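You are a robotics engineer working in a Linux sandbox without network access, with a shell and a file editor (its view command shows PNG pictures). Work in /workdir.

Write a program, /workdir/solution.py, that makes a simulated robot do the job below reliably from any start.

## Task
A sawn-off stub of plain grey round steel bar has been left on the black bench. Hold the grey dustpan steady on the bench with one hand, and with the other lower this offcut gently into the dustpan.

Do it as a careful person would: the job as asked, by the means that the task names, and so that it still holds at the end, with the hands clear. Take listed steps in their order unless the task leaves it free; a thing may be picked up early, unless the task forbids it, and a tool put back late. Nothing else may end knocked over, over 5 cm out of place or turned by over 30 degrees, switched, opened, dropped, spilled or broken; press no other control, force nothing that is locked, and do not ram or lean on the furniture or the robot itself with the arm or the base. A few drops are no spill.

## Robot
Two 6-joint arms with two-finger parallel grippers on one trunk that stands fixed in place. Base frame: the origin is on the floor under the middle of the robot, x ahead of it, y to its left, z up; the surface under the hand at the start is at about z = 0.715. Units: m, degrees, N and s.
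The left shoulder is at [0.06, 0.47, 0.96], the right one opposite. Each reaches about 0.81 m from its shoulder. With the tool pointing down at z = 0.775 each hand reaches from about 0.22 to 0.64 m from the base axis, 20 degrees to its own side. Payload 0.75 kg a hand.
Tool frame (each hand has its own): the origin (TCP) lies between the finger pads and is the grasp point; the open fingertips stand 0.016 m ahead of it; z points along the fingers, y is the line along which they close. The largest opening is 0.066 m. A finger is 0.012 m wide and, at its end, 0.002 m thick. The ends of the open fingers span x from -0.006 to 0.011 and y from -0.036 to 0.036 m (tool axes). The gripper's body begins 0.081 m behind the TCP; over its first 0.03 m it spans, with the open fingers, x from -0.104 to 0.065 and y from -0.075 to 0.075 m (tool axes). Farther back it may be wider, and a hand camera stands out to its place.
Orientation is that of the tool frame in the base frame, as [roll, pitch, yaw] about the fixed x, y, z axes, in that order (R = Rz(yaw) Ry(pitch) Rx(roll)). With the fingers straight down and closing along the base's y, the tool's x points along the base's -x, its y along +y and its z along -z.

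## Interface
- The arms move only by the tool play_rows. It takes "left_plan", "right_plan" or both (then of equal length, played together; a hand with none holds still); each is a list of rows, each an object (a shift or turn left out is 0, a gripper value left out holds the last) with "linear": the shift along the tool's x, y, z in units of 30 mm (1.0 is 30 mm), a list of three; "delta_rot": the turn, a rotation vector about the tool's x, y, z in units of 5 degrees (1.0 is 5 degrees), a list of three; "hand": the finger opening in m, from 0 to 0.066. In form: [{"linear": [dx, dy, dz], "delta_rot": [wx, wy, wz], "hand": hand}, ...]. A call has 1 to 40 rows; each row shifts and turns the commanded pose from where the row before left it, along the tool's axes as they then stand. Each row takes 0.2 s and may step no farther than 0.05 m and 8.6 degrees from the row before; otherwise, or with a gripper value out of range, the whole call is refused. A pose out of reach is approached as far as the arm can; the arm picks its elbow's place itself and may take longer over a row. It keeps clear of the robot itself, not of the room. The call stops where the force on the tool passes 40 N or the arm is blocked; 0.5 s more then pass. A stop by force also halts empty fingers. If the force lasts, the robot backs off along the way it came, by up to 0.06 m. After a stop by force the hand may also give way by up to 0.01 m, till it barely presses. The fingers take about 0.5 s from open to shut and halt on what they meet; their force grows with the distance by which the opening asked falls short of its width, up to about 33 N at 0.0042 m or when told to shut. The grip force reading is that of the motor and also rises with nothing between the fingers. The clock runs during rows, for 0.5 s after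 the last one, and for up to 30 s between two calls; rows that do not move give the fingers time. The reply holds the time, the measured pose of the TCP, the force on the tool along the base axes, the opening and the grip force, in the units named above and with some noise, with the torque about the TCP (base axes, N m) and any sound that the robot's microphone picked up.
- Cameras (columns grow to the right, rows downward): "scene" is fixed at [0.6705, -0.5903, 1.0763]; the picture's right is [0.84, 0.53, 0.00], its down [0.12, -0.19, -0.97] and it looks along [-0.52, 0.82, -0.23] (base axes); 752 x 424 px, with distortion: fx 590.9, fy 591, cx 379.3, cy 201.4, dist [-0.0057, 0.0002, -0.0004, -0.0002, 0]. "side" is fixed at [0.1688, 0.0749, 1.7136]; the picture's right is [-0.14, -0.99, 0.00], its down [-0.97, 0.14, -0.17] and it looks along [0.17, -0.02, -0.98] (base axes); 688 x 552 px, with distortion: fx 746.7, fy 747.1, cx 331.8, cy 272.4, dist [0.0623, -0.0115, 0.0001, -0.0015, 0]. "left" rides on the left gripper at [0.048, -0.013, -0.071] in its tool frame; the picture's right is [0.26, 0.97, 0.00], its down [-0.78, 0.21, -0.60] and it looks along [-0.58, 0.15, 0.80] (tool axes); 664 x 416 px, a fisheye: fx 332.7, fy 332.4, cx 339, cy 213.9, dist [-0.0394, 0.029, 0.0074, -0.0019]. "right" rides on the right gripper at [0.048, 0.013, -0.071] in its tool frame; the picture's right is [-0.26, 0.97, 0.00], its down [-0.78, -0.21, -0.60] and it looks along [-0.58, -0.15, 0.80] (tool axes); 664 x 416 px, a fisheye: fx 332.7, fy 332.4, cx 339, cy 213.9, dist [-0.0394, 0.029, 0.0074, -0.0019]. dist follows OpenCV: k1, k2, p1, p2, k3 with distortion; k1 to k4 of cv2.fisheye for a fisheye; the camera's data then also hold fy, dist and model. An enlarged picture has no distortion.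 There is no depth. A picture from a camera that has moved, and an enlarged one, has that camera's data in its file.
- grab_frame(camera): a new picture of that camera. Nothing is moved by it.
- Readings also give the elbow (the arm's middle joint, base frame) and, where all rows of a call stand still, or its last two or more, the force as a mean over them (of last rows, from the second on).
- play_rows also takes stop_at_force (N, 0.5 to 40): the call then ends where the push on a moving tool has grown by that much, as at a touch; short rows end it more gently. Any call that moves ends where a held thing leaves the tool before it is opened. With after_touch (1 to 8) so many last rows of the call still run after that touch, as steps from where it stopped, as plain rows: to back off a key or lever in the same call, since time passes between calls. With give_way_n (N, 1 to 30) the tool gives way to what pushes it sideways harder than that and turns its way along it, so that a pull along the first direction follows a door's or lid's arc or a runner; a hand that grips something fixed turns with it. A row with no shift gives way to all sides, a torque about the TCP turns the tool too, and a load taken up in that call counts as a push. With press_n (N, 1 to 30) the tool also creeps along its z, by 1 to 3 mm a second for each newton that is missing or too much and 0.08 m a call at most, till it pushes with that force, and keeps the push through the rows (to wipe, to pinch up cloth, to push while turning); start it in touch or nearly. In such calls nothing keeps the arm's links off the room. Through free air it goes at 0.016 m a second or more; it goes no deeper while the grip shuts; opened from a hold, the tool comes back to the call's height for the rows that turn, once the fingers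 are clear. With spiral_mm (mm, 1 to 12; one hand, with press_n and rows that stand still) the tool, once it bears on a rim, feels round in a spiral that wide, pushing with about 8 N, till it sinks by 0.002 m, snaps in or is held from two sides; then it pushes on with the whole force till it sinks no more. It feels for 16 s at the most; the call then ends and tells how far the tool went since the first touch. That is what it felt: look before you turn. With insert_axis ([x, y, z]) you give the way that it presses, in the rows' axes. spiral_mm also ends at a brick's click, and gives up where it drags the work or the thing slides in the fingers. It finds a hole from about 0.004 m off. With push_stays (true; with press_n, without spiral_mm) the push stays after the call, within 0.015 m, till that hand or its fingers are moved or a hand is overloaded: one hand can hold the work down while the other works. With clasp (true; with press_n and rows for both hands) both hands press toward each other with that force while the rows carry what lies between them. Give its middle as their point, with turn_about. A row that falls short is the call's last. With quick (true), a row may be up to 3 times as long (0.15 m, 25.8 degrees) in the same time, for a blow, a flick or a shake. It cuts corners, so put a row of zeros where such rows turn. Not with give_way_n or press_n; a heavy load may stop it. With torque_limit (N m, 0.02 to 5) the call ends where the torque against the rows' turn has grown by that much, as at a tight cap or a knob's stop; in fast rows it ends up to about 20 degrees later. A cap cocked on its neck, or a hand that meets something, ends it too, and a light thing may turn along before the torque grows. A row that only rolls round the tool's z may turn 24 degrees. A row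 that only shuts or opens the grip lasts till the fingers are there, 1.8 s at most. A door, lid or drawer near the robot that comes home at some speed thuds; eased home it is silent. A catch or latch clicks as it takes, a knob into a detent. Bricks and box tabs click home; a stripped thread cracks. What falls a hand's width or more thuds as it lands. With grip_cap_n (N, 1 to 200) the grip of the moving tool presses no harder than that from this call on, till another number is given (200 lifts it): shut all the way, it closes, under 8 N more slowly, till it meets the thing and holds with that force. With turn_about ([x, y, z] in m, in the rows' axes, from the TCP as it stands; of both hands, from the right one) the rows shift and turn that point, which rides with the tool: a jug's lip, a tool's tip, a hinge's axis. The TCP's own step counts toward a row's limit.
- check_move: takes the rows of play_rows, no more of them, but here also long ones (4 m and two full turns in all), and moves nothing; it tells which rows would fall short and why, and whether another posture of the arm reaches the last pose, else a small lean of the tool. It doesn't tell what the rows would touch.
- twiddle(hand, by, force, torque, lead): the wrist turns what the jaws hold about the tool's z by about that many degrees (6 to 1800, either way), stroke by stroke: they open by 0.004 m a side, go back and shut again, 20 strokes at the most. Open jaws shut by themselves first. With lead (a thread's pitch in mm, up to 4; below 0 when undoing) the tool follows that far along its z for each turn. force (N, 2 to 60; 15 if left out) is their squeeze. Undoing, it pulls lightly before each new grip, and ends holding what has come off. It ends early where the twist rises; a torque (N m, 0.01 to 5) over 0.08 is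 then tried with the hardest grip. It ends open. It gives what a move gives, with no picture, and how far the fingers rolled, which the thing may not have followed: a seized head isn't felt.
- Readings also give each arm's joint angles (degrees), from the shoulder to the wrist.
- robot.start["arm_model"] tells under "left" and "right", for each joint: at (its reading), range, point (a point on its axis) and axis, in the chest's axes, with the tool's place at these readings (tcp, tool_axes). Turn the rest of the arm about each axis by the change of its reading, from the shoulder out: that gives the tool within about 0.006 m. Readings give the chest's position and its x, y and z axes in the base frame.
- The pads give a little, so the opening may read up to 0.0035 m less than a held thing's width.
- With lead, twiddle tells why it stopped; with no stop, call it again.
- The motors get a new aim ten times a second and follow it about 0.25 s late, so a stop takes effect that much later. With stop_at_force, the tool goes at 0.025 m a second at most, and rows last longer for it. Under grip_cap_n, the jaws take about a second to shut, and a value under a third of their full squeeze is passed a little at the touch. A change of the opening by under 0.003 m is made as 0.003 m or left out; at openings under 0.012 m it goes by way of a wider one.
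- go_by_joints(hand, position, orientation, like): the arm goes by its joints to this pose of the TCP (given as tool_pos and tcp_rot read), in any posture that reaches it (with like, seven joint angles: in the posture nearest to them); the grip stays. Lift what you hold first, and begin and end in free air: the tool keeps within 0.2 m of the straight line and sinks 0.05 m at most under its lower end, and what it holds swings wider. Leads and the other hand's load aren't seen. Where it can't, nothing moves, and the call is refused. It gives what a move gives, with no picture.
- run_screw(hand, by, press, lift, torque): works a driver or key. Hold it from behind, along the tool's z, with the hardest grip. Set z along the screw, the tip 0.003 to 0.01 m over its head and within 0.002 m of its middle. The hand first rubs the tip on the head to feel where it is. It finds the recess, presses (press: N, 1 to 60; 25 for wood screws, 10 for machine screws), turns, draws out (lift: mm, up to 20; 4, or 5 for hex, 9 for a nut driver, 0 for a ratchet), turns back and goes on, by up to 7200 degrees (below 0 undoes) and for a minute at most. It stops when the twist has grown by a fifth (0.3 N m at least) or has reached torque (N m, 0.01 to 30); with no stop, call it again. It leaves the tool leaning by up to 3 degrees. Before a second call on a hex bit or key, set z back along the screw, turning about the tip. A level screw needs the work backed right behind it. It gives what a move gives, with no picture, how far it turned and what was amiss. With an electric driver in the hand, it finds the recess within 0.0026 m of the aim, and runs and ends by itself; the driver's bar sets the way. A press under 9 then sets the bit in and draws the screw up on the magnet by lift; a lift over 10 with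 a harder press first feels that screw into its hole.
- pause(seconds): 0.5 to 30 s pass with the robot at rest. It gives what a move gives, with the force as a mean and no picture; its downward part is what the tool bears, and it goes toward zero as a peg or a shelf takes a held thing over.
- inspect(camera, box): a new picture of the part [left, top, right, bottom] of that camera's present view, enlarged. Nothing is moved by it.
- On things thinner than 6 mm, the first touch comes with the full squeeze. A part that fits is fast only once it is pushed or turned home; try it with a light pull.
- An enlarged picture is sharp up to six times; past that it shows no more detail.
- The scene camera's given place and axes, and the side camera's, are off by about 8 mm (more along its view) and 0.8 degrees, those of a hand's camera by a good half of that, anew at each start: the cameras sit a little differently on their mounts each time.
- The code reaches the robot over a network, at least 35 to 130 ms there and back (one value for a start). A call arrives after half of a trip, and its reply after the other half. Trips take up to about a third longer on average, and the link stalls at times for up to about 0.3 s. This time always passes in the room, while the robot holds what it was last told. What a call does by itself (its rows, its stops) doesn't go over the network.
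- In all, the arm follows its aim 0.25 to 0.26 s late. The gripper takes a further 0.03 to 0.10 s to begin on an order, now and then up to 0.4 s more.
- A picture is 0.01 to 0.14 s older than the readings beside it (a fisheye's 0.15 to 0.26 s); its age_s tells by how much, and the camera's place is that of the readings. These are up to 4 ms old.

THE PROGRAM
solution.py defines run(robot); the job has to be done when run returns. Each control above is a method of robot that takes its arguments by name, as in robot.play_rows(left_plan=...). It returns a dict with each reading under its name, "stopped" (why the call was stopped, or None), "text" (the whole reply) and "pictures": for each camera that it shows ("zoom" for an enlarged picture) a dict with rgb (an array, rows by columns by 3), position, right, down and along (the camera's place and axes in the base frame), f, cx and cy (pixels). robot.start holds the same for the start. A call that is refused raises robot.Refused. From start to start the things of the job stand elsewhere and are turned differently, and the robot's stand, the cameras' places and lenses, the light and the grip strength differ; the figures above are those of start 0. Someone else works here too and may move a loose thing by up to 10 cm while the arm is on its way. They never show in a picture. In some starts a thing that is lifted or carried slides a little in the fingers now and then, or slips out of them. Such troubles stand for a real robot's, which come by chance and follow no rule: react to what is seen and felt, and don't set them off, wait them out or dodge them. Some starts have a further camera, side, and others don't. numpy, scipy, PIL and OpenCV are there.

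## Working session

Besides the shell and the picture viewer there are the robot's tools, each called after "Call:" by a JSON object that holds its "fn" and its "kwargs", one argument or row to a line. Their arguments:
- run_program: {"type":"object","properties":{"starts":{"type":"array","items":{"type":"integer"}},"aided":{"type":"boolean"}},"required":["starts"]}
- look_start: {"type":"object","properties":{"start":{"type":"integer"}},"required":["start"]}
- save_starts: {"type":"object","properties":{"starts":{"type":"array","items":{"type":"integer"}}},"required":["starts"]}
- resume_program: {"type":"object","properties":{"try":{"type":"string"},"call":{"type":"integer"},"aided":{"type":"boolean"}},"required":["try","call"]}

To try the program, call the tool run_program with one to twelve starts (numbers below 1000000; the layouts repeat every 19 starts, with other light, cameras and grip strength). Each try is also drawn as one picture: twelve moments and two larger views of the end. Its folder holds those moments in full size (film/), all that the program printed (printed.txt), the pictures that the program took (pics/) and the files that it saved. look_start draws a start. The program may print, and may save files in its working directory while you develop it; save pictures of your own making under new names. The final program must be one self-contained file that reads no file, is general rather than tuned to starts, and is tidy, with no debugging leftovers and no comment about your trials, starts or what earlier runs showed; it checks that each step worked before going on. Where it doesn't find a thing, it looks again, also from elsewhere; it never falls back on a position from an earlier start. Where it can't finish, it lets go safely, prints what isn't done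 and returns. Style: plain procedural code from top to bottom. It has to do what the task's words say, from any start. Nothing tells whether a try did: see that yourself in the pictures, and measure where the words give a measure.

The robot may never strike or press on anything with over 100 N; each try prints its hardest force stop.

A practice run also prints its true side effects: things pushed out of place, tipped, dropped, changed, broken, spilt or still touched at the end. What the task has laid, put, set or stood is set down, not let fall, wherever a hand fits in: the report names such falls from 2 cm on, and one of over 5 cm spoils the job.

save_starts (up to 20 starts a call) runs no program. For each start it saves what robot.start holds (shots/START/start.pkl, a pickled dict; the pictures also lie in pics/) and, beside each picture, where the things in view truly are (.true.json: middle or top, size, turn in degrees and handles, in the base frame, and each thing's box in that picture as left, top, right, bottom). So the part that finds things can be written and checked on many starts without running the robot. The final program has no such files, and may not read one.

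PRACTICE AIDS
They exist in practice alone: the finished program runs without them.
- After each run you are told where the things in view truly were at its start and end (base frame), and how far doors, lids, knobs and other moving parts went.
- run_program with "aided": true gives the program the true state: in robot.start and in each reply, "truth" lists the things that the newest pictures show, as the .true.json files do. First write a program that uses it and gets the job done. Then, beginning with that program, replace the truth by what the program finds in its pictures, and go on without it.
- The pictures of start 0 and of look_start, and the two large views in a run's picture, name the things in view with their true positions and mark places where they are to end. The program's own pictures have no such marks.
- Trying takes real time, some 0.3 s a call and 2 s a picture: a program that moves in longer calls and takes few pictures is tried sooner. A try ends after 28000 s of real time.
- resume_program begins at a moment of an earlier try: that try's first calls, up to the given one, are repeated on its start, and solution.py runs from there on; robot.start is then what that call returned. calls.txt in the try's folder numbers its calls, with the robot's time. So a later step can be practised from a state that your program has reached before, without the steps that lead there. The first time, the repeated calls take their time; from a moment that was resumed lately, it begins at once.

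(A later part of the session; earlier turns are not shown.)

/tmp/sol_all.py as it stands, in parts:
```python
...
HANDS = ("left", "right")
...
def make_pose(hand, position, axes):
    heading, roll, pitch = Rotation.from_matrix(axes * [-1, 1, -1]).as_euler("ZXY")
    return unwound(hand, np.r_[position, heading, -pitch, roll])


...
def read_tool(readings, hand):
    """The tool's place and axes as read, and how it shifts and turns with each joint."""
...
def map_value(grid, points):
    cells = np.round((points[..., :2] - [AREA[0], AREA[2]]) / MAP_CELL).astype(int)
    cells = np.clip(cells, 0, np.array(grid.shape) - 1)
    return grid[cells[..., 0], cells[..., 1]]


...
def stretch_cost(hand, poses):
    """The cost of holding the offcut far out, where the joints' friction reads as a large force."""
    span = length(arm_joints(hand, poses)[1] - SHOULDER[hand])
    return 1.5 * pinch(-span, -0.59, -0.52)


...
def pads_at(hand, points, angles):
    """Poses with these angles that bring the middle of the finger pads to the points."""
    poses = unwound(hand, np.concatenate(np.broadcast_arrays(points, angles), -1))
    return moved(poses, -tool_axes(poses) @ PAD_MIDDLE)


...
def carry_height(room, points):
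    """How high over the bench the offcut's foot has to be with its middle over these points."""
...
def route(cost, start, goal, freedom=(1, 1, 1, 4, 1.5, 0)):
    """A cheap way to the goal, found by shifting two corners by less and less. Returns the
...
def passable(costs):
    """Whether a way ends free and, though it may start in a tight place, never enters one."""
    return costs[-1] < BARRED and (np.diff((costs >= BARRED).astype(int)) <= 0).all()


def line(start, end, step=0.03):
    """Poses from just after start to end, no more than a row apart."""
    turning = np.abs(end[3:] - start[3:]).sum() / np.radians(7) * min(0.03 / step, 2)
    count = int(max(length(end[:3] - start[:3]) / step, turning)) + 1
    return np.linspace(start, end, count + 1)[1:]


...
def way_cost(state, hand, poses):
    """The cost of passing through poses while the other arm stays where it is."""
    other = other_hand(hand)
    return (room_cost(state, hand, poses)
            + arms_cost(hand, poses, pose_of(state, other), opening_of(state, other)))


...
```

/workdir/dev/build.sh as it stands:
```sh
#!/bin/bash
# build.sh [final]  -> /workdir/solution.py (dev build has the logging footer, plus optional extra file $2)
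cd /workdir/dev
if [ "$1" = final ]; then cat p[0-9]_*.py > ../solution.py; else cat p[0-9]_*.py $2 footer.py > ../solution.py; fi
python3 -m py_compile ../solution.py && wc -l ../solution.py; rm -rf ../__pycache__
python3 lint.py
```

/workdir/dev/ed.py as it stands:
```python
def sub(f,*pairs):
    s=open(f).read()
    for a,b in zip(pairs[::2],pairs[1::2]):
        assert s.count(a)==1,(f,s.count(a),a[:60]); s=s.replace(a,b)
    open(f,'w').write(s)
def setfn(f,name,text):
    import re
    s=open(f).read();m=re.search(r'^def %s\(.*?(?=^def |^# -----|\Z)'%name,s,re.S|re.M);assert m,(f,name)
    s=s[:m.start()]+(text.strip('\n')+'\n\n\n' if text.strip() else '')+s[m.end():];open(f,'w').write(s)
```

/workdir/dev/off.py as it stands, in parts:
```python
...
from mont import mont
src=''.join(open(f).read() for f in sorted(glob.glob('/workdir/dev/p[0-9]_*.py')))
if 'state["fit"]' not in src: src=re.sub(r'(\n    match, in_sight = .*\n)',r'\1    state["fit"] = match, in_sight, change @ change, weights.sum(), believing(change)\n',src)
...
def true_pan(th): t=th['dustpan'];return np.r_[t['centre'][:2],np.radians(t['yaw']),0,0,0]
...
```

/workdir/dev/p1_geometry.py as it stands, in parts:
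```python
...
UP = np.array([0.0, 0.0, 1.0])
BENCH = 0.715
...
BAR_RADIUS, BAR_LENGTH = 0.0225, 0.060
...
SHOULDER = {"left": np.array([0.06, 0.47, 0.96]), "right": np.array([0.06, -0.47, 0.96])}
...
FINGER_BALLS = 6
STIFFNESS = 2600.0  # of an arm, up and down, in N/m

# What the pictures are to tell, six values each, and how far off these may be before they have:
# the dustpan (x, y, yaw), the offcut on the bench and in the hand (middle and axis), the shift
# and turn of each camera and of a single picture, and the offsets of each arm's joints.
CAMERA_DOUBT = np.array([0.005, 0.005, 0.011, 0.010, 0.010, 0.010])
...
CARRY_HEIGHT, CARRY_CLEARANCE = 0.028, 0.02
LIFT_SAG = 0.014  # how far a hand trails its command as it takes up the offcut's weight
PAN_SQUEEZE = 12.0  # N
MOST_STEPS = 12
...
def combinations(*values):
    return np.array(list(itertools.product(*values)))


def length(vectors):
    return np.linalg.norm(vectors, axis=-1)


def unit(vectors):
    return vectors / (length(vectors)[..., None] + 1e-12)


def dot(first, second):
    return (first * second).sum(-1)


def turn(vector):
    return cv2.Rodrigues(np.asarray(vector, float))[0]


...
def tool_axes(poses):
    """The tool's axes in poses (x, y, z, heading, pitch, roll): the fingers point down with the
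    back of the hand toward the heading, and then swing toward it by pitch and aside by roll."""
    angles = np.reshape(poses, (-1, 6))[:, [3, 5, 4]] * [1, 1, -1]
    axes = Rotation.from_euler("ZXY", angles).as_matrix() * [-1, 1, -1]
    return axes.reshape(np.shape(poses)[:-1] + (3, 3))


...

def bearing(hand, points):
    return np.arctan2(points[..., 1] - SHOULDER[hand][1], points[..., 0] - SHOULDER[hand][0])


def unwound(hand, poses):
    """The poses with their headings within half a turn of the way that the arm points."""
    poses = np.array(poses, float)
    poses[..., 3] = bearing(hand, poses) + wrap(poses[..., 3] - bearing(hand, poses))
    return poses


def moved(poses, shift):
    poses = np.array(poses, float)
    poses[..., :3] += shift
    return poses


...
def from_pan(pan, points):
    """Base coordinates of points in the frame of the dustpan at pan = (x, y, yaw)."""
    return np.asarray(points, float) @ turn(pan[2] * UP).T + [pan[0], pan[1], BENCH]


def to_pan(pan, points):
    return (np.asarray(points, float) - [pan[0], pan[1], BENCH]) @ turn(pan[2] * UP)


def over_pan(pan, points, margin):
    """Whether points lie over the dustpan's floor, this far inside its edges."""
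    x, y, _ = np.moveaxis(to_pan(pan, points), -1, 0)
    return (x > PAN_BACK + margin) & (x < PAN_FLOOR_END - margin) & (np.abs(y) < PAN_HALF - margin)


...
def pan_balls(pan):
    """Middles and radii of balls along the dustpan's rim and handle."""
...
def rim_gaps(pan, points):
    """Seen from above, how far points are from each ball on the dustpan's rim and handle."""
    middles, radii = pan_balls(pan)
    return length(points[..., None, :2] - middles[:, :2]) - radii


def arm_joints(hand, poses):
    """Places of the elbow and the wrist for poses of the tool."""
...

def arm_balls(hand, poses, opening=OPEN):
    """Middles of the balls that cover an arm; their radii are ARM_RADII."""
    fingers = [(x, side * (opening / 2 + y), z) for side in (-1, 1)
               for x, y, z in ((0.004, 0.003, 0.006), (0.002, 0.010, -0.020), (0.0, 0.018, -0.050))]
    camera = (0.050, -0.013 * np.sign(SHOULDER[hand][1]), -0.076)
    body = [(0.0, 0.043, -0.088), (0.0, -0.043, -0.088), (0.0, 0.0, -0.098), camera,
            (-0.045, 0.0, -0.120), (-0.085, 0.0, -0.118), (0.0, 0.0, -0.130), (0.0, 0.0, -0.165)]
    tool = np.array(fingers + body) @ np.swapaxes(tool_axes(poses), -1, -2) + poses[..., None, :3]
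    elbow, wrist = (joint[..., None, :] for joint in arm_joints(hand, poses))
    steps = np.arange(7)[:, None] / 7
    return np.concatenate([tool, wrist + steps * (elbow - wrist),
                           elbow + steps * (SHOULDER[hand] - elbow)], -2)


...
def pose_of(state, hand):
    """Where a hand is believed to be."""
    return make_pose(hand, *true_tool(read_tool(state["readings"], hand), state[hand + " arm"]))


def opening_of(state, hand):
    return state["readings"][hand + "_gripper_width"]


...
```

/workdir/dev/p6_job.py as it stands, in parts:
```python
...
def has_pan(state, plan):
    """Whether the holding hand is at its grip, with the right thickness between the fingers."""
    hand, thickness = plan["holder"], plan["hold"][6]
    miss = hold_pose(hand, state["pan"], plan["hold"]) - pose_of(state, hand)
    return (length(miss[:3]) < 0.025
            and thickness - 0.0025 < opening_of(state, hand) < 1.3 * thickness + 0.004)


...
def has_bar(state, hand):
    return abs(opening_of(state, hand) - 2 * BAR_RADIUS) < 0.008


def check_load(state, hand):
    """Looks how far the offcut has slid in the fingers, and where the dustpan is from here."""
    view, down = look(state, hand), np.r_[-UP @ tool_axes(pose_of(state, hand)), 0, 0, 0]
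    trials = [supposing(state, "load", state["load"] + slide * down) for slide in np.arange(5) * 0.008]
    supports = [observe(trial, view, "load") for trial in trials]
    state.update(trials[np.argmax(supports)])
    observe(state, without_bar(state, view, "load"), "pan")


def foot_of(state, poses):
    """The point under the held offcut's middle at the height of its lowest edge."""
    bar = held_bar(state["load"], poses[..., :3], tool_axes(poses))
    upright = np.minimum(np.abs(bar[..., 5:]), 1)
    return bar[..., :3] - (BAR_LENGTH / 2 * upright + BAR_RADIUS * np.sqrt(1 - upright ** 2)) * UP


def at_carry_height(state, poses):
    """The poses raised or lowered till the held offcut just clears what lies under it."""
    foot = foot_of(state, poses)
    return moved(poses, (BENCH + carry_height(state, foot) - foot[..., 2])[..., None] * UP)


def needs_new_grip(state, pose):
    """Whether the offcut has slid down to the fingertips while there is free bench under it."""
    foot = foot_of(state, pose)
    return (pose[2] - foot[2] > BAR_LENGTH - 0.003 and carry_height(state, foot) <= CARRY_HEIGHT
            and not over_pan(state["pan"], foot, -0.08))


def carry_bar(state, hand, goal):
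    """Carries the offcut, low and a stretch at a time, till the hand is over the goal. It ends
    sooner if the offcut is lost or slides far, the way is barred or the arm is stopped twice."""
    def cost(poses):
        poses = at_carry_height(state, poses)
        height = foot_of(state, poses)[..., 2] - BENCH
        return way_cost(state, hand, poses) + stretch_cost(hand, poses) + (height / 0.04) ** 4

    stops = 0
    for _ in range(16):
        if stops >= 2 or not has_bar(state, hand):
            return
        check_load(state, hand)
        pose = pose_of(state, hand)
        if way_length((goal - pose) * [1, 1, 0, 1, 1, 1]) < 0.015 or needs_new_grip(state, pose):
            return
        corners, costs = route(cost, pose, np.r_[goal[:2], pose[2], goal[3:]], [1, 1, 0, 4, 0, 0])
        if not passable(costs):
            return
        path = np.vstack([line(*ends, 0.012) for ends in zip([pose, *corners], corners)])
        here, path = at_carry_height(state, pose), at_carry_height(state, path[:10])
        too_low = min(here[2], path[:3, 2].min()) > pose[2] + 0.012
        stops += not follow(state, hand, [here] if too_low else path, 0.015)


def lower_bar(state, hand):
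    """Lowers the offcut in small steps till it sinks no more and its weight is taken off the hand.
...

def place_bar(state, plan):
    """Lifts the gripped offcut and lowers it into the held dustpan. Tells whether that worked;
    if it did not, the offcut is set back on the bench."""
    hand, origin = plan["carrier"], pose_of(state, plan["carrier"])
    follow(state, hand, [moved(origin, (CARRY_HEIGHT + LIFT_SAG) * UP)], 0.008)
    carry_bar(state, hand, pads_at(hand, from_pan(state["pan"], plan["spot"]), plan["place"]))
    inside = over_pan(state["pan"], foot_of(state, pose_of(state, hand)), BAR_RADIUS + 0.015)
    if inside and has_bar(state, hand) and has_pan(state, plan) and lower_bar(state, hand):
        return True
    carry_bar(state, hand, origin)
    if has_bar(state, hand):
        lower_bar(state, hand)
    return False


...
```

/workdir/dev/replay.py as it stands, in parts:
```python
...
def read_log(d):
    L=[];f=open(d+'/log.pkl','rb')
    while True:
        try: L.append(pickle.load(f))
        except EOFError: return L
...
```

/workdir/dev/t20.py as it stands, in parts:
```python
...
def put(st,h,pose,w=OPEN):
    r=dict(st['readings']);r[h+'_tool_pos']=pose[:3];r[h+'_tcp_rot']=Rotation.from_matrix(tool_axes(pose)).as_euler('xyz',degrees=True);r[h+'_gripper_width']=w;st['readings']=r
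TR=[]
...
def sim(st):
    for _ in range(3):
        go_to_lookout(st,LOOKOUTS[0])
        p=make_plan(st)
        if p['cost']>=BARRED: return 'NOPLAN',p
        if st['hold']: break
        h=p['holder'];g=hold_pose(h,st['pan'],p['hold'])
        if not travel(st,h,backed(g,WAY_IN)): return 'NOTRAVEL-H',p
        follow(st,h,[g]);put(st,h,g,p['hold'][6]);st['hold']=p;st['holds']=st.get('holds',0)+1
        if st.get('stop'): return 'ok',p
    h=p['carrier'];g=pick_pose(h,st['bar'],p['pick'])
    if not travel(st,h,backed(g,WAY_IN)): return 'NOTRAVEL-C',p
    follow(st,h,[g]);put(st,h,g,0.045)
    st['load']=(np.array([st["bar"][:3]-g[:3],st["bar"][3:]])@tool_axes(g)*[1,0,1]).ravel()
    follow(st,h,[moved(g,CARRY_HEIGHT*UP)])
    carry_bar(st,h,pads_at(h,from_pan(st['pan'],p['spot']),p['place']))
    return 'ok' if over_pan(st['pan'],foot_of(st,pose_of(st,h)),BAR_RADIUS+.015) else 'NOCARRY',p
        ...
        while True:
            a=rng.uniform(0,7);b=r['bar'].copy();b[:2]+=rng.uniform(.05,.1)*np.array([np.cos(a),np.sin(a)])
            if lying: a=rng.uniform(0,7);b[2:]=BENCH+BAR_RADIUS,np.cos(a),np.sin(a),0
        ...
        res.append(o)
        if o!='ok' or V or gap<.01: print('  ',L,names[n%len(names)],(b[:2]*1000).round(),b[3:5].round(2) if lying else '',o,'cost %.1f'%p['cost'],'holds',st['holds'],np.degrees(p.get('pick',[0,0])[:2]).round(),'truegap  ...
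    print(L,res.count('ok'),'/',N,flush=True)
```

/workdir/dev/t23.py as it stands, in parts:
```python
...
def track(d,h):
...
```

```bash
cd /workdir/dev; python3 - <<'EOF'
from t23 import *
d='/workdir/runs/016_start9';L=read_log(d)
for o in track(d,'right'):
    if 42<=o['i']<=79:
        m,B=read_tool(L[o['i']][2],'right')[:2];p=make_pose('right',m,B)
        print(o['i'],'step',(o['step']*1000).round(),'at',(o['m']*1000).round(),np.degrees(p[3:]).round(),'lead',(o['lead']*1000).round(),o['rot'].round(),'F',o['F'].round(),np.round(o['q'][1:5]))
EOF
```

```text
43 step [-26.  20. -39.] at [ 238. -170.  757.] [138.  39.  -0.] lead [-5. -4. -8.] [-1.  1.  0.] F [1. 0. 6.] [ 32.   0. 121.  55.]
45 step [0. 0. 0.] at [ 238. -170.  756.] [138.  39.  -0.] lead [-5. -4. -7.] [-1.  1.  0.] F [7. 2. 6.] [ 32.   0. 121.  55.]
46 step [ 0.  1. 42.] at [ 231. -175.  781.] [138.  39.   2.] lead [ 3.  2. 11.] [ 1. -1. -0.] F [  6.   6. -20.] [ 28.   0. 122.  51.]
48 step [ 48. 182.  10.] at [278.  -8. 798.] [66. 39. -0.] lead [ 4. 17.  2.] [ 1. -0. -5.] F [ -2. -12.   4.] [ 30.   0. 112. 129.]
49 step [-0. -1. 45.] at [277.  -9. 798.] [66. 39. -0.] lead [ 4. 17. 48.] [ 1. -0. -5.] F [ 2. -2. -6.] [ 30.   0. 112. 127.]
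50 step [  0.   1. -45.] at [277.  -8. 763.] [66. 39. -0.] lead [ 4. 17. 38.] [ 1. -0. -4.] F [ -2. -10.   1.] [ 35.   0. 112. 171.]
51 step [11. 24. 22.] at [284.   4. 772.] [65. 38.  0.] lead [ 8. 29. 51.] [ 1.  0. -7.] F [ -3. -13.  -3.] [ 35.   0. 108. 172.]
52 step [ 0. -1. 45.] at [282.  -1. 795.] [64. 35.  0.] lead [10. 33. 73.] [ 3. -1. -6.] F [  3.   4. -20.] [ 32.   0. 108. 176.]
53 step [  1.   2. -45.] at [285.   7. 776.] [65. 38.  0.] lead [ 8. 27. 47.] [ 1.  0. -7.] F [ -4. -12.   1.] [ 35.   0. 107. 176.]
54 step [13. 25. 11.] at [296.  33. 787.] [62. 38.  0.] lead [10. 26. 47.] [ 1.  0. -7.] F [ -2. -15.   2.] [ 37.   0. 100. 155.]
55 step [ 0. -0. 45.] at [292.  28. 805.] [62. 36.  0.] lead [14. 31. 74.] [ 3. -1. -7.] F [  6.  13. -20.] [ 34.   0. 100. 166.]
56 step [  1.   2. -45.] at [295.  34. 786.] [62. 38. -0.] lead [11. 26. 48.] [ 1.  0. -7.] F [ -3. -11.   2.] [ 37.   0. 100. 153.]
57 step [ 4. 14.  1.] at [297.  49. 788.] [62. 39.  1.] lead [13. 26. 47.] [ 0.  1. -7.] F [ -6. -16.  -1.] [ 39.   0.  96. 169.]
58 step [ 0. -0. 45.] at [291.  36. 779.] [62. 33.  1.] lead [ 20.  38. 101.] [ 5. -2. -7.] F [  6.  13. -33.] [ 39.   0.  96. 174.]
59 step [  2.   4. -45.] at [299.  52. 784.] [62. 38.  1.] lead [14. 26. 51.] [ 1.  0. -7.] F [ -6. -16.   1.] [ 40.   0.  95. 169.]
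60 step [ 7. 10.  3.] at [303.  64. 788.] [62. 39.  1.] lead [16. 24. 50.] [ 0.  0. -7.] F [ -6. -18.  -1.] [ 41.   0.  92. 172.]
61 step [ 0. -0. 45.] at [297.  50. 778.] [62. 33.  1.] lead [ 23.  37. 106.] [ 5. -2. -7.] F [  7.  16. -34.] [ 41.   0.  92. 175.]
62 step [  2.   4. -45.] at [305.  68. 789.] [63. 38.  1.] lead [17. 24. 50.] [ 1.  0. -7.] F [ -5. -16.   1.] [ 42.   0.  90. 173.]
63 step [6. 8. 1.] at [311.  77. 789.] [63. 39.  1.] lead [18. 22. 51.] [ 1.  0. -7.] F [ -6. -18.  -0.] [ 43.   0.  87. 173.]
64 step [ 0. -1. 45.] at [305.  64. 780.] [62. 33.  1.] lead [ 24.  34. 105.] [ 6. -2. -7.] F [  7.  15. -32.] [ 43.   0.  87. 175.]
65 step [  2.   4. -45.] at [312.  81. 789.] [63. 38.  1.] lead [19. 22. 50.] [ 1.  0. -7.] F [ -6. -17.   0.] [ 44.   0.  86. 174.]
66 step [42. 67.  1.] at [346. 150. 788.] [62. 39.  0.] lead [27. 19. 52.] [ 1.  1. -6.] F [-10. -28.  -0.] [ 58.   0.  57. 175.]
67 step [-0.  0. -7.] at [346. 151. 783.] [62. 39.  0.] lead [27. 19. 51.] [ 1.  1. -6.] F [ -4. -12.  -0.] [ 58.   0.  57. 175.]
68 step [-0.  0. -5.] at [345. 151. 776.] [62. 39.  0.] lead [27. 19. 53.] [ 1.  0. -6.] F [ -6. -19.  -0.] [ 59.   0.  56. 175.]
69 step [-0.  0. -2.] at [345. 151. 773.] [62. 38.  0.] lead [27. 19. 54.] [ 2.  1. -6.] F [-10. -25.   1.] [ 60.   0.  56. 175.]
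70 step [-0.  0. -2.] at [344. 151. 771.] [62. 38.  0.] lead [28. 19. 54.] [ 2.  0. -6.] F [-10. -25.   1.] [ 60.   0.  56. 175.]
71 step [-0.  0. -2.] at [344. 151. 769.] [62. 38.  0.] lead [28. 19. 54.] [ 2.  0. -6.] F [-10. -22.   0.] [ 60.   0.  56. 175.]
72 step [-0.  0. -2.] at [345. 152. 767.] [62. 39.  0.] lead [27. 18. 53.] [ 1.  0. -6.] F [-11. -25.   2.] [ 61.   0.  55. 175.]
73 step [-0.  0. -2.] at [345. 153. 767.] [62. 39.  0.] lead [27. 17. 51.] [ 1.  1. -6.] F [-10. -25.   2.] [ 61.   0.  55. 175.]
74 step [-0.  0. -2.] at [345. 154. 768.] [62. 39.  0.] lead [27. 16. 49.] [ 1.  1. -6.] F [ -7. -16.   3.] [ 61.   0.  55. 175.]
75 step [-0.  0. -2.] at [346. 154. 768.] [62. 39.  0.] lead [26. 16. 47.] [ 1.  1. -7.] F [ -5. -14.   2.] [ 61.   0.  55. 175.]
76 step [0. 0. 0.] at [346. 153. 767.] [62. 39.  0.] lead [26. 17. 48.] [ 1.  1. -6.] F [-3. -5.  0.] [ 61.   0.  55. 174.]
77 step [-32. -49.  72.] at [319. 102. 826.] [63. 38.  1.] lead [21. 19. 61.] [ 1. -0. -7.] F [ 8. 21. -8.] [ 43.   0.  78. 176.]
```

```bash
cd /workdir/dev; mkdir -p old2; cp p[0-9]_*.py old2/; python3 - <<'EOF'
from ed import *
sub('p1_geometry.py','''LIFT_SAG = 0.014  # how far a hand trails its command as it takes up the offcut's weight
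''','','''STIFFNESS = 2600.0  # of an arm, up and down, in N/m
''','''STIFFNESS = 2600.0  # of an arm, up and down, in N/m
# With the offcut in it, a hand sags by this much times the square of its reach, and more while
# the shoulder lifts it. Beyond LIFTING_REACH the shoulder can hold and lower it, but not lift it.
SAG, LIFTING_SAG, LIFTING_REACH = 0.03, 0.115, 0.53
''','''def bearing(hand, points):
    return np.arctan2(points[..., 1] - SHOULDER[hand][1], points[..., 0] - SHOULDER[hand][0])
''','''def outreach(hand, poses):
    """Seen from above, the way from a shoulder to the poses."""
    return (poses[..., :3] - SHOULDER[hand]) * [1, 1, 0]


def bearing(hand, poses):
    return np.arctan2(outreach(hand, poses)[..., 1], outreach(hand, poses)[..., 0])
''','''    poses = np.array(poses, float)
    poses[..., :3] += shift
    return poses
''','''    return poses + np.concatenate([shift, np.zeros_like(shift)], -1)
''','''def arm_balls(hand''','''def shoulder_lift(hand, start, ends):
    """How far the shoulder has to raise the elbow between two poses."""
    return np.maximum(arm_joints(hand, ends)[0][..., 2] - arm_joints(hand, start)[0][2], 0)


def arm_balls(hand''')
sub('p6_job.py','def needs_new_grip(state, pose):','''def bear(state, hand, path, step):
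    """Moves the loaded hand over a path at carrying height, aiming higher by as much as it will
    sag. Where the shoulder cannot lift, the path is pushed outward so that the elbow does it."""
    pose, sag, aims = pose_of(state, hand), state["sag"], []
    for wanted in path:
        out = outreach(hand, wanted)
        options = at_carry_height(state, moved(wanted, np.outer(np.arange(60) / 1000, unit(out))))
        lifting = shoulder_lift(hand, pose, options) > 0
        possible = np.flatnonzero(~lifting | (length(out) < LIFTING_REACH))
        if not len(possible):
            break
        pose = options[possible[0]]
        sag = (LIFTING_SAG if lifting[possible[0]] else SAG) * dot(out, out)
        aims.append(moved(pose, (sag - state["sag"]) * UP))
    through = bool(aims) and follow(state, hand, aims, step)
    state["sag"] = sag if through else 0.0
    return through


def lift_bar(state, hand):
    """Lifts the gripped offcut. If it is too far out, it is first slid nearer over free bench."""
    pose, state["sag"] = pose_of(state, hand), 0.0
    out = outreach(hand, pose)
    way = line(pose, moved(pose, (LIFTING_REACH - 0.015) * unit(out) - out), 0.005)
    free = (np.diff(carry_height(state, foot_of(state, way))) <= 0).all()
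    if length(out) > LIFTING_REACH and free and passable(way_cost(state, hand, way)):
        state["sag"] = LIFTING_SAG * LIFTING_REACH ** 2
        follow(state, hand, moved([pose, way[-1]], state["sag"] * UP), 0.008)
    bear(state, hand, [pose_of(state, hand)], 0.008)


def needs_new_grip(state, pose):''')
setfn('p6_job.py','carry_bar','''def carry_bar(state, hand, goal):
    """Carries the offcut, low and a stretch at a time, till the hand is over the goal. It ends
    sooner if the offcut is lost or slides far, the way is barred or the arm is stopped twice."""
    def cost(poses):
        poses = at_carry_height(state, poses)
        height = foot_of(state, poses)[..., 2] - BENCH
        return way_cost(state, hand, poses) + stretch_cost(hand, poses) + (height / 0.04) ** 4

    stops, arrived = 0, False
    for _ in range(16):
        if not has_bar(state, hand):
            return
        check_load(state, hand)
        pose = pose_of(state, hand)
        if arrived or stops >= 2 or needs_new_grip(state, pose):
            return
        corners, costs = route(cost, pose, np.r_[goal[:2], pose[2], goal[3:]], [1, 1, 0, 4, 0, 0])
        if not passable(costs):
            return
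        path = np.vstack([pose] + [line(*ends, 0.012) for ends in zip([pose, *corners], corners)])
        too_low = at_carry_height(state, path[:4])[:, 2].min() > pose[2] + 0.012
        through = bear(state, hand, path[:1] if too_low else path[1:11], 0.015)
        stops, arrived = stops + (not through), through and not too_low and len(path) <= 11
''')
setfn('p6_job.py','place_bar','''def set_aside(state, hand):
    """Sets the offcut down close by, away from the dustpan's rim and from other things."""
    pose, steps = pose_of(state, hand), np.linspace(-0.1, 0.1, 21)
    poses = at_carry_height(state, moved(pose, combinations(steps, steps, [0])))
    effort = length((poses - pose)[:, :2]) + 4 * (poses[:, 2] + shoulder_lift(hand, pose, poses))
    carry_bar(state, hand, poses[np.argmin(way_cost(state, hand, poses) + effort / 0.02)])
    if has_bar(state, hand):
        lower_bar(state, hand)


def place_bar(state, plan):
    """Lifts the gripped offcut and lowers it into the held dustpan. Tells whether that worked;
    if it did not, the offcut is set down where it is safe."""
    hand = plan["carrier"]
    lift_bar(state, hand)
    carry_bar(state, hand, pads_at(hand, from_pan(state["pan"], plan["spot"]), plan["place"]))
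    inside = over_pan(state["pan"], foot_of(state, pose_of(state, hand)), BAR_RADIUS + 0.012)
    if inside and has_bar(state, hand) and has_pan(state, plan) and lower_bar(state, hand):
        return True
    set_aside(state, hand)
    return False
''')
# sim with shoulder backlash
sub('t20.py','''def check_load''','''_follow=follow;CMD={};CL=[]
def joints(h,p):
    e,w=arm_joints(h,p);return np.arccos(unit(e-SHOULDER[h])[2])
def follow(st,h,corners,step=.025):
    if abs(opening_of(st,h)-.045)>.001: CMD.pop(h,0);return _follow(st,h,corners)
    p=pose_of(st,h);c=CMD.get(h,moved(p,-.004*UP));th=joints(h,p);off_=c-p
    for k in corners:
        for c in line(c,np.array(k)+off_,.004):
            r=length(outreach(h,p));t=joints(h,c);lo=t+.02*r;hi=t+.103*r if r<.55 else 9
            th=min(max(th,lo),hi);ax=unit(np.cross(UP,arm_joints(h,c)[1]-SHOULDER[h]))
            for _ in range(99):
                R=turn(ax*(th-t));p=make_pose(h,SHOULDER[h]+R@(c[:3]-SHOULDER[h]),R@tool_axes(c));f=foot_of(st,p)
                if f[2]>BENCH-.002: break
                th-=.001
            m,rad=pan_balls(st['pan']);near=rim_gaps(st['pan'],f)<BAR_RADIUS+.003
            TR.append((h,p));CL.append((f[2]-BENCH,f[2]-(m[near,2]+rad[near]).max() if near.any() else 1,length((f-st['bar'][:3])[:2])))
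    CMD[h]=c;put(st,h,p,.045);return True
def check_load''','''    follow(st,h,[moved(g,CARRY_HEIGHT*UP)])
''','''    CMD.clear();CL.clear()
    lift_bar(st,h) if 'lift_bar' in globals() else follow(st,h,[moved(g,.042*UP)])
''',"b[:2]+=rng.uniform(.05,.1)*","b[:2]+=(n>0)*rng.uniform(.05,float(os.environ.get('D',.1)))*",
"        if o!='ok' or V or gap<.01: print(","""        C=np.array(CL or [[1,1,1]])*1000;low=C[C[:,2]>min(40,C[-1,2]-1),0].min();end=(to_pan(st['pan'],foot_of(st,pose_of(st,p.get('carrier','right'))))-p.get('spot',0))[:2]*1000
        if o!='ok' or V or gap<.01 or low<12 or C[:,1].min()<8: print(""",
"'barpost %.0f map %.0f'%(map_value(post,b)*1000,map_value(st['tall'],b)*1000)","'r %.2f low %.0f high %.0f rim %.0f'%(length(outreach('right',b)) if 'outreach' in globals() else 0,low,C[:,0].max(),C[:,1].min()),end.round()")
sub('off.py',"'/workdir/dev/p[0-9]_*.py'","'/workdir/dev/'+os.environ.get('OLD','')+'p[0-9]_*.py'")
EOF
./build.sh; export OMP_NUM_THREADS=1; OLD=old2/ python3 t20.py all 1 v > /tmp/a.txt 2>&1 & python3 t20.py all 1 v > /tmp/b.txt 2>&1; wait; paste <(grep -v " / " /tmp/a.txt | sed -E 's/^ *([0-9]+).*\] +(\w+) cost.* low/\1 \2 low/') <(grep -v " / " /tmp/b.txt | sed -E 's/^ *([0-9]+).*\] +(\w+) cost.* low/| \2 low/')
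```

```text
1370 ../solution.py
undefined set() unused set() long lines 1
Traceback (most recent call last):	| ok low 28 high 33 rim 24 [ 0. -0.]
  File "/workdir/dev/t20.py", line 62, in <module>	| ok low 28 high 68 rim 20 [ 5. -1.]
    st['bar']=b;TR.clear();o,p=sim(st)	| ok low 28 high 40 rim 22 [0. 0.]
  File "/workdir/dev/t20.py", line 46, in sim	| ok low 28 high 56 rim 23 [-1. -3.]
    lift_bar(st,h) if 'lift_bar' in globals() else follow(st,h,[moved(g,.042*UP)])	| ok low 28 high 69 rim 20 [17. -8.]
  File "/workdir/dev/t20.py", line 21, in follow	| ok low 28 high 29 rim 1000 [0. 0.]
    r=length(outreach(h,p));t=joints(h,c);lo=t+.02*r;hi=t+.103*r if r<.55 else 9	| ok low 28 high 34 rim 1000 [0. 0.]
NameError: name 'outreach' is not defined	| ok low 27 high 68 rim 20 [-1.  0.]
	| ok low 28 high 61 rim 24 [0. 0.]
	| ok low 25 high 68 rim 20 [-0.  0.]
	| ok low 28 high 66 rim 23 [ 0. -0.]
	| ok low 28 high 32 rim 24 [0. 0.]
	| ok low 26 high 68 rim 20 [-0.  0.]
	| ok low 28 high 29 rim 1000 [ 0. -0.]
	| ok low 28 high 30 rim 1000 [0. 0.]
	| ok low 28 high 52 rim 24 [  4. -12.]
```

```bash
cd /workdir/dev; sed -i 's/r=length(outreach(h,p));/r=length((p[:3]-SHOULDER[h])[:2]);/' t20.py; export OMP_NUM_THREADS=1; (OLD=old2/ python3 t20.py all 1 v | grep -v " / " | sed -E 's/^ *([0-9]+).*\] +(\w+) cost.* low/\1 \2/; s/\[.*//' | tr '\n' ';'; echo;  python3 t20.py all 3 lying | grep -v " / " ) > /tmp/a.txt 2>&1 & D=.16 python3 t20.py all 9 > /tmp/b.txt 2>&1; wait; cat /tmp/a.txt; echo; grep -v " / " /tmp/b.txt
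```

```text
Still running in the background as job /tmp/bash_jobs.1000/3343a7e92904 (pid 5416).
```

```bash
cat /tmp/bash_jobs.1000/3343a7e92904/stdout | sed -E 's/0[0-9]+_start[0-9]+ //'
```

```text
0 ok 28 high 46 rim 24 ;1 ok 27 high 66 rim 5 ;2 ok 26 high 38 rim 21 ;3 ok 26 high 37 rim 23 ;4 ok -1 high 181 rim 24 ;5 ok -2 high 67 rim 19 ;6 ok 21 high 67 rim 18 ;7 ok 26 high 37 rim 1000 ;8 ok 26 high 42 rim 1000 ;9 ok 26 high 47 rim 1000 ;10 ok 28 high 68 rim 8 ;11 ok 27 high 60 rim 22 ;12 ok 10 high 80 rim 31 ;13 ok 23 high 65 rim 22 ;14 ok 26 high 38 rim 23 ;15 ok 32 high 67 rim 18 ;16 ok 26 high 37 rim 1000 ;17 ok 26 high 38 rim 1000 ;18 ok -1 high 51 rim 22 ;
   13 [ 268. -244.] [ 0.8 -0.6] NOPLAN cost 100.0 holds 1 [0. 0.] truegap 59 r 0.31 low 33 high 62 rim 23 [-24. 152.]
   15 [ 467. -150.] [0.5 0.8] ok cost 4.1 holds 1 [59. 32.] truegap 1 r 0.52 low 28 high 68 rim 20 [ 25. -10.]

   13 [ 284. -425.]  NOCARRY cost 2.8 holds 1 [-100.  -18.] truegap 59 r 0.23 low 25 high 61 rim 1000 [-449.  326.]
   15 [ 539. -155.]  ok cost 2.9 holds 1 [80. 38.] truegap -7 r 0.57 low -2 high 71 rim 20 [ 25. -10.]
```

```bash
cd /workdir/dev; python3 - <<'EOF'
from ed import *
sub('p6_job.py','''        lifting = shoulder_lift(hand, pose, options) > 0
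        possible = np.flatnonzero(~lifting | (length(out) < LIFTING_REACH))
''','''        lifting, costs = shoulder_lift(hand, pose, options) > 0, way_cost(state, hand, options)
        too_heavy = lifting & (length(out) > LIFTING_REACH)
        possible = np.flatnonzero(~too_heavy & (costs < costs[0] + 3))
''')
EOF
cat > x_far.py <<'EOF'

_place_bar = place_bar
_count = [0]
def place_bar(state, plan):
    hand = plan["carrier"]
    _count[0] += 1
    if _count[0] > 1:
        return _place_bar(state, plan) and _count[0] > 2
    lift_bar(state, hand)
    pose = pose_of(state, hand); steps = np.linspace(-.35, .35, 71)
    P = moved(pose, combinations(steps, steps, [0])); P[:, 3] = plan["place"][0] + 0.3
    f = foot_of(state, P)
    c = (way_cost(state, hand, P) + 200 * np.abs(length(outreach(hand, P)) - 0.575) + 100 * np.abs(rim_gaps(state["pan"], f).min(-1) - 0.05)
         + 100 * over_pan(state["pan"], f, -0.04) + 100 * (rim_gaps(state["pan"], f).min(-1) < 0.04))
    carry_bar(state, hand, P[c.argmin()])
    if has_bar(state, hand): lower_bar(state, hand)
    return False
EOF
./build.sh dev x_far.py; export OMP_NUM_THREADS=1; python3 t20.py 15 3 lying v & python3 t20.py 1,4,5,18,12,10 1 v | grep -v " / "; wait
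```

```text
1388 ../solution.py
undefined set() unused set() long lines 1
   15 010_start15 [ 392. -174.] [-0.7  0.7] ok cost 3.7 holds 1 [138.  32.] truegap 74 r 0.44 low 26 high 68 rim 21 [-0.  0.]
   15 012_start34 [ 467. -150.] [0.5 0.8] ok cost 4.1 holds 1 [59. 32.] truegap 1 r 0.52 low 28 high 71 rim 20 [22. -9.]
   15 013_start34 [ 413. -238.] [-1.  -0.1] ok cost 4.0 holds 1 [ 3. 32.] truegap 74 r 0.42 low 26 high 69 rim 20 [-0.  0.]
15 3 / 3
   1 007_start1 [ 276. -168.]  ok cost 2.8 holds 1 [100.  32.] truegap 92 r 0.37 low 28 high 68 rim 20 [ 5. -1.]
   4 008_start4 [ 261. -244.]  ok cost 2.3 holds 1 [130.  38.] truegap 131 r 0.30 low 28 high 56 rim 23 [-1. -3.]
   5 008_start5 [ 327. -280.]  ok cost 1.7 holds 1 [90. 25.] truegap 83 r 0.33 low 28 high 69 rim 20 [17. -8.]
   18 010_start18 [ 273. -311.]  ok cost 1.9 holds 1 [100.  25.] truegap 132 r 0.27 low 28 high 52 rim 24 [  4. -12.]
   12 010_start12 [ 257. -167.]  ok cost 3.2 holds 1 [120.  38.] truegap 51 r 0.36 low 25 high 68 rim 20 [-0.  0.]
   10 008_start10 [ 307. -176.]  ok cost 2.2 holds 1 [90. 32.] truegap 86 r 0.38 low 27 high 68 rim 20 [-1.  0.]
```

Call:
{"fn": "run_program", "kwargs": {
  "starts": [4,10,5,12],
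  "aided": true
}}

```text
start 4: the program ran to its end; ended at 227 s after 135 calls; force stops 0; side effects: none; picture: runs/017_start4/film.png
truly, at the start (base frame, m): dustpan middle [0.352, 0.231, 0.747], turned 176.0 degrees; steel blank middle [0.261, -0.244, 0.745], turned 40.0 degrees; flanged bushing middle [0.464, -0.094, 0.732], turned -90.0 degrees; flanged bushing middle [0.464, -0.145, 0.732], turned -50.0 degrees; pocket tray middle [0.439, -0.17, 0.723], turned -90.0 degrees; flanged bushing middle [0.464, -0.195, 0.732], turned -10.0 degrees; marker pen middle [0.569, -0.16, 0.724], turned -82.0 degrees; hex key middle [0.629, -0.18, 0.717], turned -102.0 degrees
truly, at the end (base frame, m): dustpan middle [0.353, 0.229, 0.747], turned 177.0 degrees; steel blank middle [0.3, 0.199, 0.749], turned -24.0 degrees; pocket tray middle [0.439, -0.17, 0.723], turned -90.0 degrees; flanged bushing middle [0.464, -0.195, 0.732], turned -10.0 degrees; flanged bushing middle [0.464, -0.145, 0.732], turned -50.0 degrees; flanged bushing middle [0.464, -0.094, 0.732], turned -90.0 degrees; bench scale tare button middle [0.408, -0.465, 0.734], slid to -0.0 (shut 0.0, open 0.002); bench scale middle [0.494, -0.41, 0.724], turned -90.0 degrees; marker pen middle [0.569, -0.16, 0.724], turned -82.0 degrees
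truly, parts that move: bench scale tare button slides from 0 (shut) to 2 (open) mm: -0 at the start, -0 to -0 on the way, -0 at the end
Setback: the offcut was not lowered into the dustpan.
Setback: the offcut was not lowered into the dustpan.
Done: the offcut was lowered into the dustpan and is seen there.

start 10: the program ran to its end; ended at 494 s after 321 calls; force stops 1, the hardest at 40 N; side effects: none; picture: runs/017_start10/film.png
truly, at the start (base frame, m): dustpan middle [0.382, 0.124, 0.747], turned 113.0 degrees; steel blank middle [0.307, -0.176, 0.745], turned 81.0 degrees; flanged bushing middle [0.479, -0.144, 0.732], turned -90.0 degrees; flanged bushing middle [0.479, -0.195, 0.732], turned -50.0 degrees; pocket tray middle [0.454, -0.22, 0.723], turned -90.0 degrees; flanged bushing middle [0.479, -0.245, 0.732], turned -10.0 degrees; marker pen middle [0.584, -0.21, 0.724], turned -82.0 degrees; hex key middle [0.644, -0.23, 0.717], turned -102.0 degrees
truly, at the end (base frame, m): dustpan middle [0.38, 0.124, 0.747], turned 112.0 degrees; steel blank middle [0.484, -0.078, 0.745], turned 79.0 degrees; flanged bushing middle [0.479, -0.144, 0.732], turned -90.0 degrees; flanged bushing middle [0.479, -0.195, 0.732], turned -50.0 degrees; pocket tray middle [0.454, -0.22, 0.723], turned -90.0 degrees; flanged bushing middle [0.479, -0.245, 0.732], turned -10.0 degrees; marker pen middle [0.584, -0.21, 0.724], turned -82.0 degrees; hex key middle [0.644, -0.23, 0.717], turned -102.0 degrees; drip mat middle [0.705, 0.442, 0.718], its own corners [[0.649, 0.562, 0.72], [0.651, 0.321, 0.718], [0.762, 0.324, 0.718], [0.757, 0.562, 0.72]], 98% lying open; flanged bushing middle [0.804, 0.214, 0.773], turned -4.0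 degrees; bench scale middle [0.509, -0.46, 0.724], turned -90.0 degrees; drip mat middle [0.8, 0.215, 0.718], its own corners [[0.702, 0.27, 0.718], [0.701, 0.161, 0.718], [0.897, 0.164, 0.719], [0.897, 0.271, 0.718]], 100% lying open; bench scale tare button middle [0.423, -0.515, 0.734], slid to -0.0 (shut 0.0, open 0.002); gauge plunger middle [0.78, -0.45, 0.792], slid to -0.0 (shut 0.0, open 0.021); grey wiper middle [0.869, 0.111, 0.714], its own corners [[0.816, 0.147, 0.716], [0.818, 0.086, 0.72], [0.916, 0.077, 0.701], [0.916, 0.138, 0.702]], 100% lying open
truly, parts that move: bench scale tare button slides from 0 (shut) to 2 (open) mm: -0 at the start, -0 to -0 on the way, -0 at the end; gauge power button slides from 0 (shut) to 3 (open) mm: -0 at the start, -0 to -0 on the way, -0 at the end; gauge lifting lever turns from 0 (shut) to 60 (open) degrees: 0 at the start, 0 to 0 on the way, 0 at the end; gauge plunger slides from 0 (shut) to 21 (open) mm: -0 at the start, -0 to -0 on the way, -0 at the end
Setback: the offcut was not lowered into the dustpan.
A move was stopped in row 7 (right hand): the force on the tool passed its limit at 40 N (the readings are from after the stop)
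Setback: the offcut was not lowered into the dustpan.
Setback: the offcut was not lowered into the dustpan.
Setback: the offcut was not lowered into the dustpan.
Setback: the offcut was not lowered into the dustpan.
Setback: the offcut was not lowered into the dustpan.
Setback: the offcut was not lowered into the dustpan.
Setback: the offcut was not lowered into the dustpan.
Setback: the offcut was not lowered into the dustpan.
Setback: the offcut was not lowered into the dustpan.
Setback: the offcut was not lowered into the dustpan.
Not done: the offcut has not been lowered into the dustpan.

start 5: the program ran to its end; ended at 207 s after 121 calls; force stops 0; side effects: none; picture: runs/017_start5/film.png
truly, at the start (base frame, m): dustpan middle [0.318, 0.07, 0.747], turned 93.0 degrees; steel blank middle [0.327, -0.28, 0.745], turned -118.0 degrees; flanged bushing middle [0.545, -0.177, 0.732], turned -90.0 degrees; flanged bushing middle [0.545, -0.228, 0.732], turned -50.0 degrees; pocket tray middle [0.52, -0.253, 0.723], turned -90.0 degrees; flanged bushing middle [0.545, -0.278, 0.732], turned -10.0 degrees; marker pen middle [0.65, -0.243, 0.724], turned -82.0 degrees
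truly, at the end (base frame, m): dustpan middle [0.317, 0.069, 0.747], turned 93.0 degrees; steel blank middle [0.326, 0.138, 0.749], turned 177.0 degrees; pocket tray middle [0.52, -0.253, 0.723], turned -90.0 degrees; flanged bushing middle [0.545, -0.177, 0.732], turned -90.0 degrees; flanged bushing middle [0.545, -0.228, 0.732], turned -50.0 degrees; flanged bushing middle [0.545, -0.278, 0.732], turned -10.0 degrees
truly, parts that move: gauge lifting lever turns from 0 (shut) to 60 (open) degrees: 0 at the start, 0 to 0 on the way, 0 at the end; gauge power button slides from 0 (shut) to 3 (open) mm: -0 at the start, -0 to -0 on the way, -0 at the end
A move was stopped in row 5 (right hand): the held thing left the tool
Setback: the offcut was not lowered into the dustpan.
Setback: the offcut was not lowered into the dustpan.
Done: the offcut was lowered into the dustpan and is seen there.

start 12: the program ran to its end; ended at 264 s after 154 calls; force stops 1, the hardest at 40 N; side effects: none; picture: runs/017_start12/film.png
truly, at the start (base frame, m): dustpan middle [0.302, 0.17, 0.747], turned 136.0 degrees; steel blank middle [0.257, -0.167, 0.745], turned 64.0 degrees; flanged bushing middle [0.418, -0.144, 0.732], turned -90.0 degrees; flanged bushing middle [0.418, -0.195, 0.732], turned -50.0 degrees; pocket tray middle [0.393, -0.22, 0.723], turned -90.0 degrees; flanged bushing middle [0.418, -0.245, 0.732], turned -10.0 degrees; marker pen middle [0.523, -0.21, 0.724], turned -82.0 degrees; hex key middle [0.583, -0.23, 0.717], turned -102.0 degrees; drip mat middle [0.655, 0.442, 0.718], its own corners [[0.599, 0.562, 0.72], [0.601, 0.321, 0.718], [0.712, 0.324, 0.718], [0.707, 0.562, 0.72]], 98% lying open
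truly, at the end (base frame, m): dustpan middle [0.301, 0.17, 0.747], turned 136.0 degrees; steel blank middle [0.262, 0.185, 0.749], turned 40.0 degrees; pocket tray middle [0.393, -0.22, 0.723], turned -90.0 degrees; flanged bushing middle [0.418, -0.195, 0.732], turned -50.0 degrees; flanged bushing middle [0.418, -0.245, 0.732], turned -10.0 degrees; flanged bushing middle [0.418, -0.144, 0.732], turned -90.0 degrees; marker pen middle [0.523, -0.21, 0.724], turned -82.0 degrees; bench scale middle [0.448, -0.46, 0.724], turned -90.0 degrees; hex key middle [0.583, -0.23, 0.717], turned -102.0 degrees
truly, parts that move: bench scale tare button slides from 0 (shut) to 2 (open) mm: -0 at the start, -0 to -0 on the way, -0 at the end
Setback: the offcut was not gripped.
Setback: the offcut was not lowered into the dustpan.
A move was stopped in row 8 (right hand): the force on the tool passed its limit at 40 N (the readings are from after the stop)
Setback: the offcut was not lowered into the dustpan.
Done: the offcut was lowered into the dustpan and is seen there.
```

```bash
cd /workdir/dev; cat > t25.py <<'EOF'
# true track of the offcut while gripped: t25.py run [lo hi]
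from t23 import *
d='/workdir/runs/'+sys.argv[1];L=read_log(d);lo,hi=[int(x) for x in (sys.argv+[0,999])[2:4]]
def truth(i,name):
    for n,k,r in L[i:i+2][::-1]+L[:i][::-1]:
        for t in r.get('truth',[]):
            if t['name']==name: return t
for h in HANDS:
  for o in track(d,h):
    if lo<=o['i']<=hi and .04<o['w']<.05 and (length(o['step'][:2])>.003 or o['step'][2]>=0):
        b=truth(o['i'],'steel blank');p=true_pan({'dustpan':truth(o['i'],'dustpan')})
        print(o['i'],h[0],'step',(o['step']*1000).round(),'r %.3f'%length(outreach(h,o['m'])),'lead %.0f'%(o['lead'][2]*1000),'F %.0f'%length(o['F']),'foot %.0f'%(b['foot_top_z'][0]*1000-715),'tilt',b['tilt'],'inpan',(to_pan(p,b['centre'])[:2]*1000).round(),'STOP' if o['stop'] else '')
EOF
python3 t25.py 017_start10 0 100; echo; python3 t25.py 017_start12; echo;  python3 t25.py 017_start4; python3 brief.py '017_*' | cut -c1-90
```

```text
37 r step [0. 0. 0.] r 0.385 lead -7 F 2 foot 25 tilt 3 inpan [-254.  192.] 
38 r step [ 1.  1. 47.] r 0.374 lead 12 F 22 foot 26 tilt 3 inpan [-254.  192.] 
40 r step [54. 96. -4.] r 0.486 lead 1 F 9 foot 32 tilt 2 inpan [-186.  103.] 
42 r step [ 70. -13.  32.] r 0.520 lead 3 F 15 foot 62 tilt 3 inpan [-223.   45.] 
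44 r step [56. 16. 10.] r 0.571 lead 6 F 22 foot 69 tilt 3 inpan [-230.  -13.] 
80 r step [0. 0. 0.] r 0.574 lead 18 F 14 foot 0 tilt 2 inpan [-231.   -5.] 
81 r step [-45. -42.  30.] r 0.562 lead 48 F 17 foot 0 tilt 2 inpan [-231.   -6.] STOP

44 r step [0. 0. 0.] r 0.433 lead -7 F 14 foot 26 tilt 2 inpan [-138.  224.] 
45 r step [ 0.  0. 50.] r 0.428 lead 16 F 24 foot 26 tilt 2 inpan [-138.  224.] 
47 r step [62. 81. -4.] r 0.529 lead 2 F 18 foot 36 tilt 1 inpan [-124.  122.] 
49 r step [ 9. 51. 26.] r 0.578 lead 5 F 18 foot 58 tilt 2 inpan [-98.  78.] 
86 r step [0. 0. 0.] r 0.581 lead 14 F 3 foot 0 tilt 3 inpan [-98.  92.] 
87 r step [-29. -58.  30.] r 0.566 lead 44 F 20 foot 51 tilt 3 inpan [-86.  41.] STOP
88 r step [24. 48. 58.] r 0.618 lead 7 F 26 foot 51 tilt 3 inpan [-86.  41.] 
90 r step [ 6. 12. 33.] r 0.632 lead 8 F 30 foot 82 tilt 3 inpan [-82.  28.] 
92 r step [-79.  55. -22.] r 0.656 lead 3 F 2 foot 66 tilt 1 inpan [14. 39.] 
94 r step [ -9.   6. -14.] r 0.654 lead 8 F 21 foot 48 tilt 0 inpan [24. 46.] 
124 r step [0. 0. 0.] r 0.660 lead -7 F 19 foot 31 tilt 2 inpan [30. 31.] 
125 r step [ 6. 18. 50.] r 0.671 lead 14 F 27 foot 31 tilt 2 inpan [30. 31.] 
127 r step [ 1.  4. 14.] r 0.678 lead 12 F 33 foot 47 tilt 2 inpan [33. 25.] 
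129 r step [ 3.  7. -7.] r 0.688 lead 5 F 4 foot 48 tilt 1 inpan [37. 15.] 

36 r step [0. 0. 0.] r 0.305 lead -7 F 8 foot 23 tilt 2 inpan [ 64. 485.] 
37 r step [ 1.  1. 40.] r 0.298 lead 7 F 22 foot 23 tilt 2 inpan [ 64. 485.] 
39 r step [ 26. 117.   0.] r 0.405 lead 0 F 13 foot 28 tilt 2 inpan [ 47. 369.] 
41 r step [ 15. 102.   1.] r 0.498 lead 1 F 16 foot 26 tilt 3 inpan [ 41. 269.] 
43 r step [14. 90. 27.] r 0.583 lead 6 F 11 foot 45 tilt 3 inpan [ 30. 181.] 
71 r step [0. 0. 0.] r 0.586 lead -5 F 10 foot 6 tilt 2 inpan [ 62. 242.] 
72 r step [-27. -58.  33.] r 0.513 lead 22 F 28 foot 25 tilt 2 inpan [ 60. 242.] 
73 r step [-1. -1. 19.] r 0.515 lead 22 F 25 foot 25 tilt 2 inpan [ 60. 242.] 
75 r step [ -9. 105.  16.] r 0.608 lead 7 F 21 foot 53 tilt 1 inpan [ 70. 141.] 
77 r step [ 22.  77. -15.] r 0.689 lead 10 F 33 foot 35 tilt 1 inpan [52. 62.] 
111 r step [0. 0. 0.] r 0.690 lead 24 F 8 foot 23 tilt 2 inpan [50. 55.] 
112 r step [ 4. 10. 40.] r 0.695 lead 43 F 17 foot 23 tilt 2 inpan [50. 55.] 
114 r step [-2.  8.  6.] r 0.705 lead 31 F 20 foot 41 tilt 1 inpan [55. 42.] 
017_start4  pan dz0 t0 [ 1. -2.  1.] bar zmax 53 tmax 6 end [51. 33.] 1 l25.3/10N r44.2/32
017_start5  pan dz0 t0 [-1. -1.  0.] bar zmax 67 tmax 2 end [ 68. -13.] 0 l2.8/14N r44.2/3
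017_start10  pan dz0 t0 [-2.  0. -1.] bar zmax 69 tmax 3 end [-226.  -21.] 0 l2.8/14N r44.
017_start12  pan dz0 t0 [-1.  0.  0.] bar zmax 82 tmax 3 end [38. 16.] 0 l2.7/14N r44.4/32
```

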